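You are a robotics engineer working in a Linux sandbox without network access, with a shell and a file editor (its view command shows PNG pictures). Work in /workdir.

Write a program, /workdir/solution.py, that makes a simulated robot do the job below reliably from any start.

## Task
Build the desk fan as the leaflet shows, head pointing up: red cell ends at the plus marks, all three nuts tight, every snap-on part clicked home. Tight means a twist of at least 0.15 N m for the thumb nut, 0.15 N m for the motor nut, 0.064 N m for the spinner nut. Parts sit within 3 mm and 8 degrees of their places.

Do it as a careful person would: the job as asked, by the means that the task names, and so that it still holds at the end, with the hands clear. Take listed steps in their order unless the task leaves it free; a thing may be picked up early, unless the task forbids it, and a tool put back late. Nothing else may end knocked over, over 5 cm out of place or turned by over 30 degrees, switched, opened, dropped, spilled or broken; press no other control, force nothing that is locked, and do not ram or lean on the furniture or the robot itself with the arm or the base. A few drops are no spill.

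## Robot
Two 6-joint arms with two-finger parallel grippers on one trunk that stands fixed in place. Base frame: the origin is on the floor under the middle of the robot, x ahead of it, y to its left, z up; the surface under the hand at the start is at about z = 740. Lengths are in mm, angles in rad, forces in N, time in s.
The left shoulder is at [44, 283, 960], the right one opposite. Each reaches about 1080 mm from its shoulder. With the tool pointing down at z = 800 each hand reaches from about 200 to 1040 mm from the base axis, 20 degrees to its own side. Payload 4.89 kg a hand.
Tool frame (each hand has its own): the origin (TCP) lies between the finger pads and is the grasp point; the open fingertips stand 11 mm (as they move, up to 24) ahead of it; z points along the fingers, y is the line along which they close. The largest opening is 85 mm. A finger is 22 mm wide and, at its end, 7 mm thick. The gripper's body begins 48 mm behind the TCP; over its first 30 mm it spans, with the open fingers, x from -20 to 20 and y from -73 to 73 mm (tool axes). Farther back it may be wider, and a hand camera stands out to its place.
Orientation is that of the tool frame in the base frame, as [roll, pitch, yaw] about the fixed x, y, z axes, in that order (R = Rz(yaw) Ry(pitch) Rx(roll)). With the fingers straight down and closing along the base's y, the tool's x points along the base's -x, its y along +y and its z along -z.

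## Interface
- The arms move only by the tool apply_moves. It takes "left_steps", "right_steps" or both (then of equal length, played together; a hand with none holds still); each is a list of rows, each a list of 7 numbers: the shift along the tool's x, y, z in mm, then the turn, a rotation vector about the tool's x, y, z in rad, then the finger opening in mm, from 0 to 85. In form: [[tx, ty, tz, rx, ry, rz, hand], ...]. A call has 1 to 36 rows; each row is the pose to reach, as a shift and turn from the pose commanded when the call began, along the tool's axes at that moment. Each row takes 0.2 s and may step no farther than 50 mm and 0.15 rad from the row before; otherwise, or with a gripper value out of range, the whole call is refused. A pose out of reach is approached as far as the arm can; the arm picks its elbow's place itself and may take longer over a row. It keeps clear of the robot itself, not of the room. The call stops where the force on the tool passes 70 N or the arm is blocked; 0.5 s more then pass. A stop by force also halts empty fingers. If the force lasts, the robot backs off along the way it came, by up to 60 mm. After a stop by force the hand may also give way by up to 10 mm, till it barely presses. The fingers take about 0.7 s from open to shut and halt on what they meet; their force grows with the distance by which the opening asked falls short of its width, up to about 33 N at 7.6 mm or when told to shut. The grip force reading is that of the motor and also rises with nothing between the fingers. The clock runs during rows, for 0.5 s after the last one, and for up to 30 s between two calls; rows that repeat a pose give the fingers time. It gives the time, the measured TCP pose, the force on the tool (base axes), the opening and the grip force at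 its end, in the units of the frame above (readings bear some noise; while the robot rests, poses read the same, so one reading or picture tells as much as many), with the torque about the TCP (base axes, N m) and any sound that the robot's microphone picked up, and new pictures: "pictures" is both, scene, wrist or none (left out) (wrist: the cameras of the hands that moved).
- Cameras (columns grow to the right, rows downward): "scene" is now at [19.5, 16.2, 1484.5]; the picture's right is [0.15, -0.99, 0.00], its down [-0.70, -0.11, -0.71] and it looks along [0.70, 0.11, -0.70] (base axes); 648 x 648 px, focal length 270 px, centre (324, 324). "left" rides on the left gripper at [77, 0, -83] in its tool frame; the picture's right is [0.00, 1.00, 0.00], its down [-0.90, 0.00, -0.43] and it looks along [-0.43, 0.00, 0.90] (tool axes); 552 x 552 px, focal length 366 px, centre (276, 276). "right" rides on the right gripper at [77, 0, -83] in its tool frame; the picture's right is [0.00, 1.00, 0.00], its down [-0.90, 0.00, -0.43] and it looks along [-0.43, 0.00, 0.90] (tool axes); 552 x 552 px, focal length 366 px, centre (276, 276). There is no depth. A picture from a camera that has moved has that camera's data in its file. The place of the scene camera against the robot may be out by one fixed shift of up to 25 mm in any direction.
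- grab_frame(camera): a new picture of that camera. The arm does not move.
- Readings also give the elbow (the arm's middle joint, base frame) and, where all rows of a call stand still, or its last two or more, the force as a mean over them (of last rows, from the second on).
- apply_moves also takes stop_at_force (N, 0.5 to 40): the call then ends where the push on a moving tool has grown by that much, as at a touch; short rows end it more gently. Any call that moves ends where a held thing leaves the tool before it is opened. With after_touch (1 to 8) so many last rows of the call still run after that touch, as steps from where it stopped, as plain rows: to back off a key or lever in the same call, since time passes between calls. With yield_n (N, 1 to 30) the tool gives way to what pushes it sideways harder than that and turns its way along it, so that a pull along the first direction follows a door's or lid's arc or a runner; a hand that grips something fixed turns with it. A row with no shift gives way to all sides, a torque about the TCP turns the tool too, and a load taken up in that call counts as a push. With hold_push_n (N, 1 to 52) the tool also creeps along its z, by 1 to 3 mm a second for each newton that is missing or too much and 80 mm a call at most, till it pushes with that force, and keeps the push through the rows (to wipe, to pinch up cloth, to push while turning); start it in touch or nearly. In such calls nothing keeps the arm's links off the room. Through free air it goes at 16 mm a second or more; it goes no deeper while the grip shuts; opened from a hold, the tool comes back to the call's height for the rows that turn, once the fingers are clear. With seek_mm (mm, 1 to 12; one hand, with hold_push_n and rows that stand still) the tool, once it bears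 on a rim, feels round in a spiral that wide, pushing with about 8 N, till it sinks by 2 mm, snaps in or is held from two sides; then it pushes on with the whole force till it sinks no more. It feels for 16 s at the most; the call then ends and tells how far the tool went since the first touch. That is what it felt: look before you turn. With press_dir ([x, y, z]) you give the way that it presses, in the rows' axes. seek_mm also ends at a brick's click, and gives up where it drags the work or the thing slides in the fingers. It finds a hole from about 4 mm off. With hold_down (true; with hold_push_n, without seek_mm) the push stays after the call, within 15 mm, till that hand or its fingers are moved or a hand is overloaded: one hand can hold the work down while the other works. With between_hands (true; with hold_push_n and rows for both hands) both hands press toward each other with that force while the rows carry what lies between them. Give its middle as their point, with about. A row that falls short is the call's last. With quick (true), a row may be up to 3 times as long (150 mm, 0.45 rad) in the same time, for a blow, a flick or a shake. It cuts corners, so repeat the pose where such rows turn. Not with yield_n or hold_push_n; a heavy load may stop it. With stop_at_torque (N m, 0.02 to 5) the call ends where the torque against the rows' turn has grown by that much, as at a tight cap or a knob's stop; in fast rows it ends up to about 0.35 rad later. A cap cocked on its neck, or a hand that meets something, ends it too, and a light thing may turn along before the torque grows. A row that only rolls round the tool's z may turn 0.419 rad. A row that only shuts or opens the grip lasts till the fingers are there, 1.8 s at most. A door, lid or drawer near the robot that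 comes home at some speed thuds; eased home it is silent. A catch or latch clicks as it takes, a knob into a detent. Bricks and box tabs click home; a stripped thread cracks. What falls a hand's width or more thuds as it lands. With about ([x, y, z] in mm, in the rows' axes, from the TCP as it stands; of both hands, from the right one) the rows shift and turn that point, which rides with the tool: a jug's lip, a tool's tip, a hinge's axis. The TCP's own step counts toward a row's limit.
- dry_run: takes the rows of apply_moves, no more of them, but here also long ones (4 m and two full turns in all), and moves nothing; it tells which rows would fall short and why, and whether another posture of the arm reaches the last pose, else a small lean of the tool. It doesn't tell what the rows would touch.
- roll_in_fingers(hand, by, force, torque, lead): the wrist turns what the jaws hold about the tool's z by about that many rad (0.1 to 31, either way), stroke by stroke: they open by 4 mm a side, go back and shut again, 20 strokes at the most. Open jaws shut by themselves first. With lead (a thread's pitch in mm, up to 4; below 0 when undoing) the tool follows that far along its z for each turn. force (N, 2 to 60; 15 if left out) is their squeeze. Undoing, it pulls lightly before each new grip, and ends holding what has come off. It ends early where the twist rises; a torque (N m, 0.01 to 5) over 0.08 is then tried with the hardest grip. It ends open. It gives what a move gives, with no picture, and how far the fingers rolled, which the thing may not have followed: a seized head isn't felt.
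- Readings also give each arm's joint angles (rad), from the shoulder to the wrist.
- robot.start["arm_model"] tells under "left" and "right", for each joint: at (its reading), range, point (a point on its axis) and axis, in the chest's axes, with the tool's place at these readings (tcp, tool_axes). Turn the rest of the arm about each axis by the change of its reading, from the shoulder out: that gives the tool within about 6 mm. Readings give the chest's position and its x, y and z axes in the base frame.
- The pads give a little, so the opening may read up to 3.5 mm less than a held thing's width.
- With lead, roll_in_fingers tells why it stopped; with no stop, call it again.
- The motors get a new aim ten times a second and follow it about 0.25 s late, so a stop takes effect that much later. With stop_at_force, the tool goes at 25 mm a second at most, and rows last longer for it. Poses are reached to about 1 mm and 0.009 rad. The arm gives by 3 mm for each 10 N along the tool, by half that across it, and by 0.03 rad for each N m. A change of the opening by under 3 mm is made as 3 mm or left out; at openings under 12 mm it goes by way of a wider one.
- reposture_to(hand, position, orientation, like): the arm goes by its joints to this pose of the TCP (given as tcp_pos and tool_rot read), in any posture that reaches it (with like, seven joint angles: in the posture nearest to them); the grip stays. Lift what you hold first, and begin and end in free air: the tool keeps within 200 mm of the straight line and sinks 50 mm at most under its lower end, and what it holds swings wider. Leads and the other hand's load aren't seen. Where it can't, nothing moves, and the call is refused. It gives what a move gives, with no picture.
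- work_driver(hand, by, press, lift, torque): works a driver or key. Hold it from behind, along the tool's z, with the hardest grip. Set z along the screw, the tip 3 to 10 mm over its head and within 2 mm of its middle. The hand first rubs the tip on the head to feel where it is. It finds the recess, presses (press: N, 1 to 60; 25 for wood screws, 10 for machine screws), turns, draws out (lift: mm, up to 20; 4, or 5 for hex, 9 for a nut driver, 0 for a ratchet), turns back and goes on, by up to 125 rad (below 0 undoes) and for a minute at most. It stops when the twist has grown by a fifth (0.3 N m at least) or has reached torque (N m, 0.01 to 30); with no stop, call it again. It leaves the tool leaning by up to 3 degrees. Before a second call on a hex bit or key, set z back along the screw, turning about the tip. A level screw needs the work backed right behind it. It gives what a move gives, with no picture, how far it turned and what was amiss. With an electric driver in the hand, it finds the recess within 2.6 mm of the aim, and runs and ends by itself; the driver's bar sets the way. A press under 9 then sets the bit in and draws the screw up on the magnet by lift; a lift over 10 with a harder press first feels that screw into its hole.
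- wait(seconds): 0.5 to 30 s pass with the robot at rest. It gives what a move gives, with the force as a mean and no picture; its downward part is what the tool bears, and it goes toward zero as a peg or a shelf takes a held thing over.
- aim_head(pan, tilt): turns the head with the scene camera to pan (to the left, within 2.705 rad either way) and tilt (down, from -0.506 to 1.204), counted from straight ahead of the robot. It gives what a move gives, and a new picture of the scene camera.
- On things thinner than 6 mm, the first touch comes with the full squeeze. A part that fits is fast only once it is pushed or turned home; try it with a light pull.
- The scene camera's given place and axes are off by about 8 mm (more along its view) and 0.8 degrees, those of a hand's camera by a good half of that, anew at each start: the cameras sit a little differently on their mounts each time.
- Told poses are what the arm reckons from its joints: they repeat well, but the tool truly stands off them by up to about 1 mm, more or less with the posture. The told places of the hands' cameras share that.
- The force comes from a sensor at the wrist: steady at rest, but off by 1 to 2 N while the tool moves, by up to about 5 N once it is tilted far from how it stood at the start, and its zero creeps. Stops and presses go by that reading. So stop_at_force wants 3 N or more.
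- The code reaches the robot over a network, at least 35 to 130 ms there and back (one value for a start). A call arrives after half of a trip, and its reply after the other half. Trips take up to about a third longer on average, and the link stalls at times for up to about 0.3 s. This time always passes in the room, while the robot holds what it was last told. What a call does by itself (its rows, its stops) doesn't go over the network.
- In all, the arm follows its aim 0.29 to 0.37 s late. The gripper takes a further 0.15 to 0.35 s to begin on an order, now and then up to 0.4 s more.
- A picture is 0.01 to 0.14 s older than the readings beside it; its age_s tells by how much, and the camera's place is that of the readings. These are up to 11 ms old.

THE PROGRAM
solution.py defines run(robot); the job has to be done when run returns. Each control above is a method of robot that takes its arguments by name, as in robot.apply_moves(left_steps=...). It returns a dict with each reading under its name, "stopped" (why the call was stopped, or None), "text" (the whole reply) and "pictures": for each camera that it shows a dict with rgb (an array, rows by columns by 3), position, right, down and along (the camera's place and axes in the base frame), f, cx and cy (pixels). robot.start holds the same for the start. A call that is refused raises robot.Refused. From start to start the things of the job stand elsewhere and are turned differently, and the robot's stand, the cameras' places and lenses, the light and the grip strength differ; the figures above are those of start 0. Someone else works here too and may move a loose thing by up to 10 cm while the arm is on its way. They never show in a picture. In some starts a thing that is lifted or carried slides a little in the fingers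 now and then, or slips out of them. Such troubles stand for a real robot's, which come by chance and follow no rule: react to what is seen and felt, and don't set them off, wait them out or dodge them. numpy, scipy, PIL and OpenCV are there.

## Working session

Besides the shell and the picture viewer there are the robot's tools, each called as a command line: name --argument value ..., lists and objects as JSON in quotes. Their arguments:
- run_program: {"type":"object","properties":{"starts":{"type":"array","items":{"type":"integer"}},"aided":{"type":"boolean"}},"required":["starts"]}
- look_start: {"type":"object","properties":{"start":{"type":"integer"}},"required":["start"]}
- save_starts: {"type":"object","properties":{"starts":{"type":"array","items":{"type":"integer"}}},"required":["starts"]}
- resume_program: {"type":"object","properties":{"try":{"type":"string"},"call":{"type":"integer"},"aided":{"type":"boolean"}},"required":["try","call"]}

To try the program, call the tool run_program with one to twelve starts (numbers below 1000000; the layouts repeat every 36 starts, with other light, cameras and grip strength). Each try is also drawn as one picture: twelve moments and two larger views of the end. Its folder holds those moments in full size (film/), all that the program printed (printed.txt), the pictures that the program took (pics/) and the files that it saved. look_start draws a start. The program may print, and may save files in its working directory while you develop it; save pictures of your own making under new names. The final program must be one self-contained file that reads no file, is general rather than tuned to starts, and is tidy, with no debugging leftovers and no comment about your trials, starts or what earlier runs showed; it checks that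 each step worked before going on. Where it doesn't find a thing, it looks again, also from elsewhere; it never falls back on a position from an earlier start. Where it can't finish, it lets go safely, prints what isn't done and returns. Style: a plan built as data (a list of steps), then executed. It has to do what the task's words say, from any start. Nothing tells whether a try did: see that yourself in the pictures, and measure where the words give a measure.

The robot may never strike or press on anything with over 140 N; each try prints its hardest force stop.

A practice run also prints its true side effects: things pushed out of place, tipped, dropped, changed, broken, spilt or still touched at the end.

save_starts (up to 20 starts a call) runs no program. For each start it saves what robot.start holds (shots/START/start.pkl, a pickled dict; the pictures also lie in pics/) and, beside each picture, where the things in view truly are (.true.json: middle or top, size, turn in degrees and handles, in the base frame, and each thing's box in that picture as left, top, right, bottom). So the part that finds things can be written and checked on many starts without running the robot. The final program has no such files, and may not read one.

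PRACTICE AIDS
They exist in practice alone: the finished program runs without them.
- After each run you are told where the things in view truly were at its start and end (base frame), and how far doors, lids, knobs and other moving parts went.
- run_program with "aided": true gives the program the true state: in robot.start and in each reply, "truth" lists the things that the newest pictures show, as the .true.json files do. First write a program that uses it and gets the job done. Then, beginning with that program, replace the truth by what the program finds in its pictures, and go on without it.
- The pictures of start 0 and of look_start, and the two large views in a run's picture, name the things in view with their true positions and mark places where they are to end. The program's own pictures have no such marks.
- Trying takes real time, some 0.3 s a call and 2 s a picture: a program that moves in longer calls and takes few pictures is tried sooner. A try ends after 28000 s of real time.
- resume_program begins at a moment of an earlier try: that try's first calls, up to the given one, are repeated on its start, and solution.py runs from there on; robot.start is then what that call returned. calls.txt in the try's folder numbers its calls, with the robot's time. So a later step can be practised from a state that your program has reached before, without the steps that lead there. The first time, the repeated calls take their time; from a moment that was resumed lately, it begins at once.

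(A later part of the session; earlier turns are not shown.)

```bash
cd /workdir && wc -l src/*.py && cat dev/build.sh && cat src/a_geom.py src/b_shapes.py
```

```text
  234 src/a_geom.py
  231 src/b_shapes.py
  272 src/c_fit.py
  183 src/d_arm.py
  140 src/e_kinds.py
  191 src/f_find.py
  141 src/g_room.py
 1392 total
#!/bin/bash
# build.sh [extra dev file]: concatenates the sources into solution.py
cd /workdir; cat src/[a-z]_*.py > dev/fan.py; cat dev/fan.py $1 > solution.py
"""Builds the desk fan of the leaflet with two arms, by model-based vision and touch."""
import copy
import math
from collections import Counter
from dataclasses import dataclass
from functools import cached_property, lru_cache, reduce
from itertools import chain, islice, product

import cv2
import numpy as np
from scipy import ndimage
from scipy.spatial import cKDTree
from scipy.spatial.transform import Rotation

TABLE_Z = 740.0
HANDS = ("left", "right")
UP = np.array([0.0, 0.0, 1.0])
TURN = 2 * math.pi


# --------------------------------------------------------------------------- frames

def frame(position=(0, 0, 0), rotation=None):
    """A 4 x 4 pose."""
    pose = np.eye(4)
    pose[:3, 3] = position
    if rotation is not None:
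        pose[:3, :3] = rotation
    return pose


def rot(vector):
    return cv2.Rodrigues(np.asarray(vector, float))[0]


def rotvec(matrix):
    return Rotation.from_matrix(matrix[:3, :3]).as_rotvec()


def upright(x=0.0, y=0.0, z=0.0, yaw=0.0):
    return frame((x, y, z), rot((0, 0, yaw)))


def turned(x=0.0, y=0.0, z=0.0):
    return frame(rotation=rot((x, y, z)))


def inv(pose):
    return frame(-pose[:3, :3].T @ pose[:3, 3], pose[:3, :3].T)


def apply(pose, points):
    return np.asarray(points, float) @ pose[:3, :3].T + pose[:3, 3]


def shifted(pose, by):
    """The pose moved along the axes of the frame that it is given in."""
    return frame(pose[:3, 3] + by, pose[:3, :3])


def nudged(pose, step):
    """The pose moved and turned about its own origin, along the outer frame's axes."""
    return frame(pose[:3, 3] + step[:3], rot(step[3:]) @ pose[:3, :3])


def raised(pose, by):
    return shifted(pose, by * UP)


def levelled(pose):
    return upright(*pose[:3, 3], yaw_of(pose))


def yaw_of(pose):
    return math.atan2(pose[1, 0], pose[0, 0])


def tilt_of(pose):
    return math.acos(np.clip(pose[2, 2], -1, 1))


def wrap(angle, period=TURN):
    return (angle + period / 2) % period - period / 2


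def unit(vector):
    return np.asarray(vector, float) / np.linalg.norm(vector)


def cross(a, b):
    return np.array([a[1] * b[2] - a[2] * b[1], a[2] * b[0] - a[0] * b[2], a[0] * b[1] - a[1] * b[0]])


def gap(a, b):
    """Distance and angle between two poses."""
    return np.linalg.norm(a[:3, 3] - b[:3, 3]), np.linalg.norm(rotvec(inv(a) @ b))


# --------------------------------------------------------------------------- shapes

class Shape:
    """A thing's sharp edges and round outlines, for fitting, and its solids, for hiding and clearance."""

    def __init__(self, laid=None):
        self.laid = np.eye(4) if laid is None else laid
        self.unlaid = inv(self.laid)
        self.points, self.tangents = np.zeros((0, 3)), np.zeros((0, 3))
        self.outlines = np.zeros((0, 4))
        self.tubes, self.boxes = np.zeros((0, 6)), np.zeros((0, 6))

    def _edge(self, points, tangents):
        self.points = np.vstack([self.points, points])
        self.tangents = np.vstack([self.tangents, tangents])
        return self

    def circle(self, r, z, x=0.0, y=0.0, n=48, span=(0.0, TURN)):
        a = span[0] + (np.arange(n) + 0.5) / n * (span[1] - span[0])
        return self._edge(np.c_[x + r * np.cos(a), y + r * np.sin(a), np.full(n, z)],
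                          np.c_[-np.sin(a), np.cos(a), np.zeros(n)])

    def line(self, a, b, n=8):
        a, b = np.array(a, float), np.array(b, float)
        t = (np.arange(n)[:, None] + 1.0) / (n + 1)
        return self._edge(a + t * (b - a), np.tile(unit(b - a), (n, 1)))

    def rect(self, x0, x1, y0, y1, z, nx=8, ny=8):
        for y in (y0, y1):
            self.line((x0, y, z), (x1, y, z), nx)
        for x in (x0, x1):
            self.line((x, y0, z), (x, y1, z), ny)
        return self

    def outline(self, r, z0, z1, x=0.0, y=0.0, n=6):
        """The two sides of an upright cylinder, which depend on where it is seen from."""
        z = z0 + (np.arange(n) + 1.0) / (n + 1) * (z1 - z0)
        self.outlines = np.vstack([self.outlines, np.c_[np.full(n, x), np.full(n, y), z, np.full(n, r)]])
        return self

    def tube(self, r_in, r_out, z0, z1, x=0.0, y=0.0):
        self.tubes = np.vstack([self.tubes, [x, y, r_in, r_out, z0, z1]])
        return self

    def box(self, x0, x1, y0, y1, z0, z1):
        self.boxes = np.vstack([self.boxes, [min(x0, x1), min(y0, y1), z0, max(x0, x1), max(y0, y1), z1]])
        return self

    @cached_property
    def telling(self):
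        """The shape without the edges that look the same at every turn."""
        shape = copy.copy(self)
        if np.allclose(self.laid, np.eye(4)):
            keep = (np.abs((self.points * self.tangents)[:, :2].sum(1)) > 1e-6) | (np.abs(self.tangents[:, 2]) > 0.5)
            shape.points, shape.tangents = self.points[keep], self.tangents[keep]
            shape.outlines = self.outlines[self.outlines[:, :2].any(1)]
        return shape

    @cached_property
    def cloud(self):
        """Points all over the solids' faces and the edges."""
        step, points = max(4.5, np.abs(self.boxes).max(initial=0) / 25), [self.points]

        def along(a, b):
            return np.linspace(a, b, math.ceil((b - a) / step) + 1)

        for box in self.boxes:
            grid = np.stack(np.meshgrid(*map(along, box[:3], box[3:])), -1).reshape(-1, 3)
            points.append(grid[(grid[:, :2] == box[:2]).any(1) | (grid == box[3:]).any(1)])
        for x, y, r_in, r_out, z0, z1 in self.tubes:
            for r in along(r_in, r_out):
                a = np.linspace(0, TURN, math.ceil(TURN * r / step) + 5)[1:]
                points += [np.c_[x + r * np.cos(a), y + r * np.sin(a), np.full(len(a), z)]
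                           for z in (along(z0, z1) if r == r_out else (z1,))]
        return apply(self.laid, np.vstack(points))

    @cached_property
    def extent(self):
        return self.cloud.min(0), self.cloud.max(0)

    def edges(self, eye):
        """Edge points and their directions as seen from the eye (all in the thing's own frame)."""
        eye = apply(self.unlaid, eye)
        points, tangents = [self.points], [self.tangents]
        if len(self.outlines):
            centre, r = self.outlines[:, :3], self.outlines[:, 3]
            towards = eye[:2] - centre[:, :2]
            heading = np.arctan2(towards[:, 1], towards[:, 0])
            spread = np.arccos(np.clip(r / np.maximum(np.hypot(*towards.T), 1e-6), 0, 1))
            for a in (heading + spread, heading - spread):
                points.append(centre + np.c_[r * np.cos(a), r * np.sin(a), 0 * a])
                tangents.append(np.tile(UP, (len(a), 1)))
        return apply(self.laid, np.vstack(points)), np.vstack(tangents) @ self.laid[:3, :3].T

    def hides(self, points, eye, grow):
        """Which points the solids, grown by so much, hide from the eye."""
        points = apply(self.unlaid, points)
        ray = apply(self.unlaid, eye) - points
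        ray[np.abs(ray) < 1e-9] = 1e-9
        hidden = np.zeros(len(points), bool)
        if len(self.boxes):
            a = (self.boxes[:, None, :3] - grow - points) / ray
            b = (self.boxes[:, None, 3:] + grow - points) / ray
            enter, leave = np.minimum(a, b).max(2), np.maximum(a, b).min(2)
            hidden |= (np.maximum(enter, 0) < np.minimum(leave, 1)).any(0)
        if len(self.tubes):
            x, y, r_in, r_out, z0, z1 = self.tubes.T[:, :, None]
            px, py = points[:, 0] - x, points[:, 1] - y
            flat = ray[:, 0] ** 2 + ray[:, 1] ** 2
            nearest = -(px * ray[:, 0] + py * ray[:, 1]) / flat
            miss = px ** 2 + py ** 2 - nearest ** 2 * flat
            outer = np.sqrt(np.maximum((r_out + grow) ** 2 - miss, 0) / flat)
            bore = np.where(r_in > 0, np.maximum(r_in - grow, 0), 0)
            inner = np.sqrt(np.maximum(bore ** 2 - miss, 0) / flat)
            a, b = (z0 - grow - points[:, 2]) / ray[:, 2], (z1 + grow - points[:, 2]) / ray[:, 2]
            enter = np.maximum(np.maximum(np.minimum(a, b), nearest - outer), 0)
            leave = np.minimum(np.minimum(np.maximum(a, b), nearest + outer), 1)
            hidden |= ((enter < leave) & ((enter < nearest - inner) | (leave > nearest + inner))).any(0)
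        return hidden

    def distance(self, points):
        """How far each point is from the solids; negative inside."""
        points = apply(self.unlaid, points)
        best = np.full(len(points), np.inf)
        if len(self.boxes):
            q = np.maximum(self.boxes[:, None, :3] - points, points - self.boxes[:, None, 3:])
            best = np.minimum(best, (np.linalg.norm(np.maximum(q, 0), axis=2) + np.minimum(q.max(2), 0)).min(0))
        if len(self.tubes):
            x, y, r_in, r_out, z0, z1 = self.tubes.T[:, :, None]
            r = np.hypot(points[:, 0] - x, points[:, 1] - y)
            a = np.maximum(np.where(r_in > 0, r_in - r, -np.inf), r - r_out)
            b = np.maximum(z0 - points[:, 2], points[:, 2] - z1)
            outside = np.hypot(np.maximum(a, 0), np.maximum(b, 0))
            best = np.minimum(best, (outside + np.minimum(np.maximum(a, b), 0)).min(0))
        return best


# Each part's frame stands in the middle of its underside, z up. In the base's frame the ballast
# lies towards +y and the knob towards -y.

SIDES = (1, -1)


def base_shape():
    s = Shape().tube(67, 70, 0, 29.6).tube(0, 70, 0, 6).tube(0, 9.7, 0, 47.1).tube(0, 4, 0, 65)
    s.circle(70, 29.6, n=90).circle(68.1, 29.6, n=90).circle(70, 2.2, n=60)
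    s.outline(9.65, 8, 47).outline(3.95, 47, 62).circle(9.65, 47.1, n=24)
    s.circle(18.85, 13.5, 0, 42).tube(16.6, 18.85, 0, 13.5, 0, 42)
    s.rect(-23.3, 23.3, -58.4, -27.5, 10.2)
    for g in SIDES:
        s.rect(g * 37 - 11.7, g * 37 + 11.7, -35.3, 35.3, 12.7, 5, 14)
        s.box(g * 25.3, g * 27.3, -35.3, 35.3, 0, 12.7).box(g * 46.7, g * 48.7, -35.3, 35.3, 0, 12.7)
        for a in SIDES:
            for b in SIDES:
                s.line((g * 37 + a * 1.1, 24 + b, 6), (g * 37 + a * 1.1, 24 + 6 * b, 6), 3)
                s.line((g * 37 + b, 24 + a * 1.1, 6), (g * 37 + 6 * b, 24 + a * 1.1, 6), 3)
    return s


def ballast_shape():
    s = Shape().tube(0, 16, 0, 19).tube(0, 15, 0, 20)
    return s.circle(15, 20).circle(16, 19).outline(16, 0, 19).circle(16, 0.8, n=24)


def cell_shape():
    """It lies along x, the red end towards +x."""
    s = Shape(frame((0, 0, 9), rot((0, math.pi / 2, 0)))).tube(0, 9.1, -32.3, 32.3)
    return s.circle(8.9, -32.2, n=24).circle(8.9, 32.2, n=24).circle(9.1, 23.3, n=24).outline(9.15, -32, 32, n=16)


def board_shape():
    s = Shape().box(-20, 20, -12, 12, 0, 1.4).tube(0, 7.5, 0, 11.3).tube(0, 3, 0, 31).box(-18, -12, -2, 8, 0, 6.5)
    s.rect(-20.1, 20.1, -12.05, 12.05, 1.3, 12, 8).rect(-18, -12, -2, 8, 6.5, 3, 4)
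    return s.circle(7.5, 11.3, n=24).outline(7.5, 2, 11, n=4).outline(2.95, 13, 30, n=8).circle(2.2, 31, n=10)


def deck_shape():
    s = Shape().tube(10.7, 69.5, 4, 7).tube(64, 66.5, 0, 4).tube(10.7, 21.9, 4, 16)
    s.circle(69.5, 7, n=90).circle(10.67, 16).circle(21.9, 16).circle(5.36, 7, 0, -43, n=24)
    for g in SIDES:
        s.box(-12, 12, g * 15.5, g * 18.5, 16, 20.5)
    return s


def knob_shape():
    """Its mark points towards -y."""
    s = Shape().tube(0, 12, 0, 12.6).tube(0, 11, 0, 13.7)
    s.circle(11.05, 13.7, n=32).circle(12, 12.6, n=32).circle(12, 0.2, n=32).outline(12, 0, 9)
    return s.rect(-1.3, 1.3, -11, -1, 13.7, 1, 8)


def yoke_shape():
    s = Shape().box(-94, 94, -14.8, 14.8, 0, 7.4).circle(4.8, 7.4, n=20)
    for g in SIDES:
        s.line((-78, g * 14.8, 7.4), (78, g * 14.8, 7.4), 24).box(g * 78, g * 94, -16.5, 16.5, 0, 71)
        s.line((g * 94, -10.5, 71), (g * 94, 10.5, 71), 6).line((g * 78, -10.5, 71), (g * 78, 10.5, 71), 6)
        for e in SIDES:
            s.box(g * 78, g * 94, e * 10.5, e * 17, 71, 80.3).box(g * 78, g * 94, e * 12, e * 17, 71, 81.8)
            s.box(g * 78, g * 94, e * 17, e * 20, 71, 79)
            s.line((g * 78, e * 12, 81.8), (g * 94, e * 12, 81.8), 5)
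            s.line((g * 81, e * 17, 81.8), (g * 91, e * 17, 81.8), 4)
            for x in (78.1, 94):
                s.line((g * x, e * 16.5, 8), (g * x, e * 16.5, 67), 10)
                s.line((g * x, e * 12, 81.8), (g * x, e * 20, 81.8), 3)
    return s


def thumb_nut_shape():
    s = Shape().tube(4.3, 14.7, 5.5, 16.1).tube(4.3, 8.8, 0, 5.5)
    return s.circle(14.7, 16.1).circle(4.33, 16.1, n=20).circle(14.7, 5.5).outline(14.8, 5.5, 16)


def lug(s, side, bottom, top):
    s.box(-9, 9, side * 74, side * 91, bottom, top).circle(3.42, top, 0, side * 83.15, n=16)
    s.line((-9, side * 91.1, top), (9, side * 91.1, top), 6)
    for e in SIDES:
        s.line((e * 9, side * 75, top), (e * 9, side * 91, top), 6)


def motor_guard_shape():
    s = Shape().tube(72.2, 75.1, 32.4, 58).tube(17, 19.8, 0, 24.2).tube(0, 27, 0, 3)
    s.circle(75.15, 58, n=90).circle(72.2, 32.4, n=60).circle(19.85, 24.2, n=32).circle(17.75, 24.2, n=32)
    s.circle(27, 3.1, n=32)
    for r0, r1, z0, z1 in ((27, 42, 0, 7), (42, 55, 6, 15), (55, 66, 14, 24), (66, 73, 23, 32)):
        s.tube(r0, r1, z0, z1)
    for g in SIDES:
        lug(s, g, 50, 58)
        s.box(g * 74, g * 93.3, -10.1, 10.1, 37.5, 48.2).line((g * 93.3, -10, 48.2), (g * 93.3, 10, 48.2), 6)
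        for e in SIDES:
            s.line((g * 78, e * 10.1, 48.2), (g * 93, e * 10.1, 48.2), 5)
    return s


def cap_shape():
    s = Shape().box(-7.5, 7.5, -20.2, 20.2, 9, 15.7)
    s.rect(-7.75, 7.75, -20.4, 20.4, 15.9, 5, 14).rect(-7.75, 7.75, -20.4, 20.4, 8.8, 5, 14)
    for g in SIDES:
        s.box(-4.6, 4.6, g * 17.5, g * 20.6, 0, 9).line((-4.6, g * 20.6, 0), (4.6, g * 20.6, 0), 4)
        for e in SIDES:
            s.line((e * 4.6, g * 20.6, 0), (e * 4.6, g * 20.6, 8), 3)
    return s


def motor_shape():
    """Its flats face along y."""
    half, x = math.asin(12 / 16), math.sqrt(16 ** 2 - 12 ** 2)
    s = Shape().box(-x, x, -12, 12, 0, 29.8).box(-13.8, 13.8, -8, 8, 0, 29.8).box(-15.5, 15.5, -4, 4, 0, 29.8)
    s.tube(0, 5, 0, 33.6).tube(0, 3, 0, 67.8).circle(5, 33.6, n=16).outline(3, 37, 66, n=12).circle(2.2, 67.8, n=10)
    for z in (29.8, 4.7):
        for g in SIDES:
            middle = 0 if g > 0 else math.pi
            s.circle(16, z, n=10, span=(middle - half, middle + half)).line((-x, g * 12.05, z), (x, g * 12.05, z))
    return s


def motor_nut_shape():
    s = Shape().tube(9, 24.1, 14.3, 16.8).tube(20.5, 24.3, 0, 14.3)
    return s.circle(24.1, 16.8).circle(9.05, 16.8, n=32).circle(24.45, 0).outline(24.5, 0, 14)


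BLADE = np.array([(15.6, -6.9, 1.9), (33.7, -16.2, 1.9), (47.3, -18.6, 1.9), (59.3, -11.3, 1.9), (65.1, 2.6, 3.8),
                  (65.3, 15.1, 6.7), (61.8, 25.7, 9.2), (55.8, 33.7, 11.3), (47.3, 37.4, 13.5), (39.3, 32.1, 13.4),
                  (31.1, 20.6, 13.4), (21.4, 11.0, 13.4), (15.4, 7.2, 13.4)])


def rotor_shape():
    s = Shape().tube(3.4, 14, 0, 21.6).tube(14, 66, 0, 1.9).circle(14, 21.6, n=32).circle(3.45, 21.6, n=16)
    for k in range(5):
        corners = BLADE @ rot((0, 0, k * TURN / 5)).T
        for a, b in zip(corners, corners[1:]):
            s.line(a, b, 2)
    return s


def spinner_nut_shape():
    s = Shape().tube(0, 12.6, 0, 11.8).tube(0, 9, 0, 14.8).tube(0, 4, 0, 16.5)
    return s.circle(12.7, 11.8, n=40).circle(12.7, 0, n=40).outline(12.8, 0, 12)


def domed_guard_shape():
    s = Shape().tube(72, 75.1, 4.1, 15.7).tube(69.5, 71.7, 0, 4.1).tube(15.4, 18.4, 29, 37.3).tube(0, 22, 26, 29.1)
    s.circle(75.1, 15.7, n=90).circle(75.1, 4.1, n=90).circle(22, 29.1, n=32)
    s.circle(18.43, 37.3, n=32).circle(15.4, 37.3, n=32).circle(15.4, 29.3, n=32)
    for r0, r1, z0, z1 in ((22, 45, 24, 28), (45, 60, 19, 24), (60, 70, 14, 18)):
        s.tube(r0, r1, z0, z1)
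    for g in SIDES:
        lug(s, g, 4.1, 7.9)
    return s


def pin_shape():
    s = Shape().tube(0, 6.5, 11.5, 21.6).tube(0, 2.75, 0, 11.5)
    return s.circle(6.47, 21.6, n=24).circle(6.47, 11.5, n=24).outline(6.47, 11.5, 21.6).outline(2.75, 1, 11)


def plug_shape():
    s = Shape().tube(0, 19.1, 8.5, 15.2).tube(0, 17.6, 8.5, 16.8).tube(0, 15, 0, 8.5)
    s.circle(11.1, 16.8, n=32).circle(17.6, 16.8).circle(19.1, 15.2).circle(19.1, 8.55)
    return s.outline(19.1, 8.5, 15.2, n=3).circle(14.9, 0.5)


def tray_shape():
    s = Shape().box(-51.5, 51.5, -41.3, 41.3, 0, 8).rect(-51.5, 51.5, -41.3, 41.3, 8, 20, 16)
    s.rect(-51.5, 51.5, -41.3, 41.3, 0, 10, 8)
    for x in (-34, 4.5):
        s.rect(x - 10, x + 10, -34, 34, 12, 3, 10)
        for g in SIDES:
            s.box(x + g * 9.8, x + g * 11.5, -35, 35, 0, 12)
    for g in SIDES:
        s.tube(3.2, 6.6, 0, 21, 38.3, g * 22).circle(6.6, 21, 38.3, g * 22, 12).circle(3.2, 21, 38.3, g * 22, 12)
    return s


def leaflet_shape():
    """Its frame lies in the middle of its lower edge; it leans back towards +x."""
    s = Shape(turned(y=math.pi / 6)).box(0, 200, -213.5, 213.5, 0, 310).line((0, -213.5, 0), (0, 213.5, 0), 60)
    for g in SIDES:
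        s.line((0, g * 213.5, 0), (0, g * 213.5, 120), 12)
    return s


def tip_of(opening):
    """How far the fingertips stand ahead of the TCP."""
    return math.sqrt(57.49 ** 2 - (opening / 2 - 5.5) ** 2) - 33.0


def finger_shape(opening):
    """The gripper in the tool frame, as its own camera sees it."""
    tip, s = tip_of(opening), Shape().box(-25, 25, -45, 45, -140, -48)
    for g in SIDES:
        inner, outer = g * (opening / 2 + 0.1), g * (opening / 2 + 6.75)
        s.box(-11, 11, inner, outer, tip - 37.3, tip - 2).box(-9, 9, inner, outer, tip - 3, tip)
        s.box(-7, 7, inner, outer + g * 6, tip - 45, tip - 5)
        s.box(-19, 19, inner + g * 1.5, outer + g * 8, tip - 80, tip - 39)
        s.box(-14, 14, outer, outer + g * 26, tip - 90, tip - 44)
    return s


@lru_cache(maxsize=None)
def hand_shapes(opening):
    """The finger pads, and the rest of the gripper with its camera, in the tool frame."""
    tip, half, pads, body = tip_of(opening), opening / 2, Shape(), Shape()
    body.box(-20, 20, -24, 24, -70, -48).box(-20, 20, -42, 42, -100, -62).box(-56, 100, -25, 25, -121, -81)
    body.tube(0, 42, -170, -85)
    root, knee = (half + 7.5, tip - 46), (half + 25.5, tip - 51)
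    links = ((19.5, root, (13, -82), 4), (14, root, knee, 3), (14, knee, (min(55 + half / 3, 66), -63 - half / 1.8), 4))
    for g in SIDES:
        for x, short in ((5.5, 0), (9, 1.3), (11, 4)):
            pads.box(-x, x, g * half, g * (half + 6.75), tip - 37.3, tip - short)
        body.box(-7, 7, g * (half + 6), g * (half + 13), tip - 45, tip - 5)
        for x, a, b, n in links:
            for y, z in np.linspace(a, b, n):
                body.box(-x, x, g * (y - 6), g * (y + 6), z - 6, z + 6)
    return pads, body


def pad_shape(opening):
    """The edges of the finger pads that stand out in the hand's picture."""
    tip, s = tip_of(opening), Shape()
    for g in SIDES:
        inner, outer = g * (opening / 2 + 0.1), g * (opening / 2 + 6.75)
        s.line((-11, inner, tip - 37), (-11, inner, tip - 5), 12).line((-6, inner, tip), (6, inner, tip), 6)
        s.line((10.4, inner, tip - 2.4), (10.4, outer, tip - 2.4), 5)
        s.line((11, inner + g * 1.4, tip - 37.3), (11, outer, tip - 37.3), 4)
        s.line((11, outer, tip - 37), (11, outer, tip - 5), 12)
    return s
```

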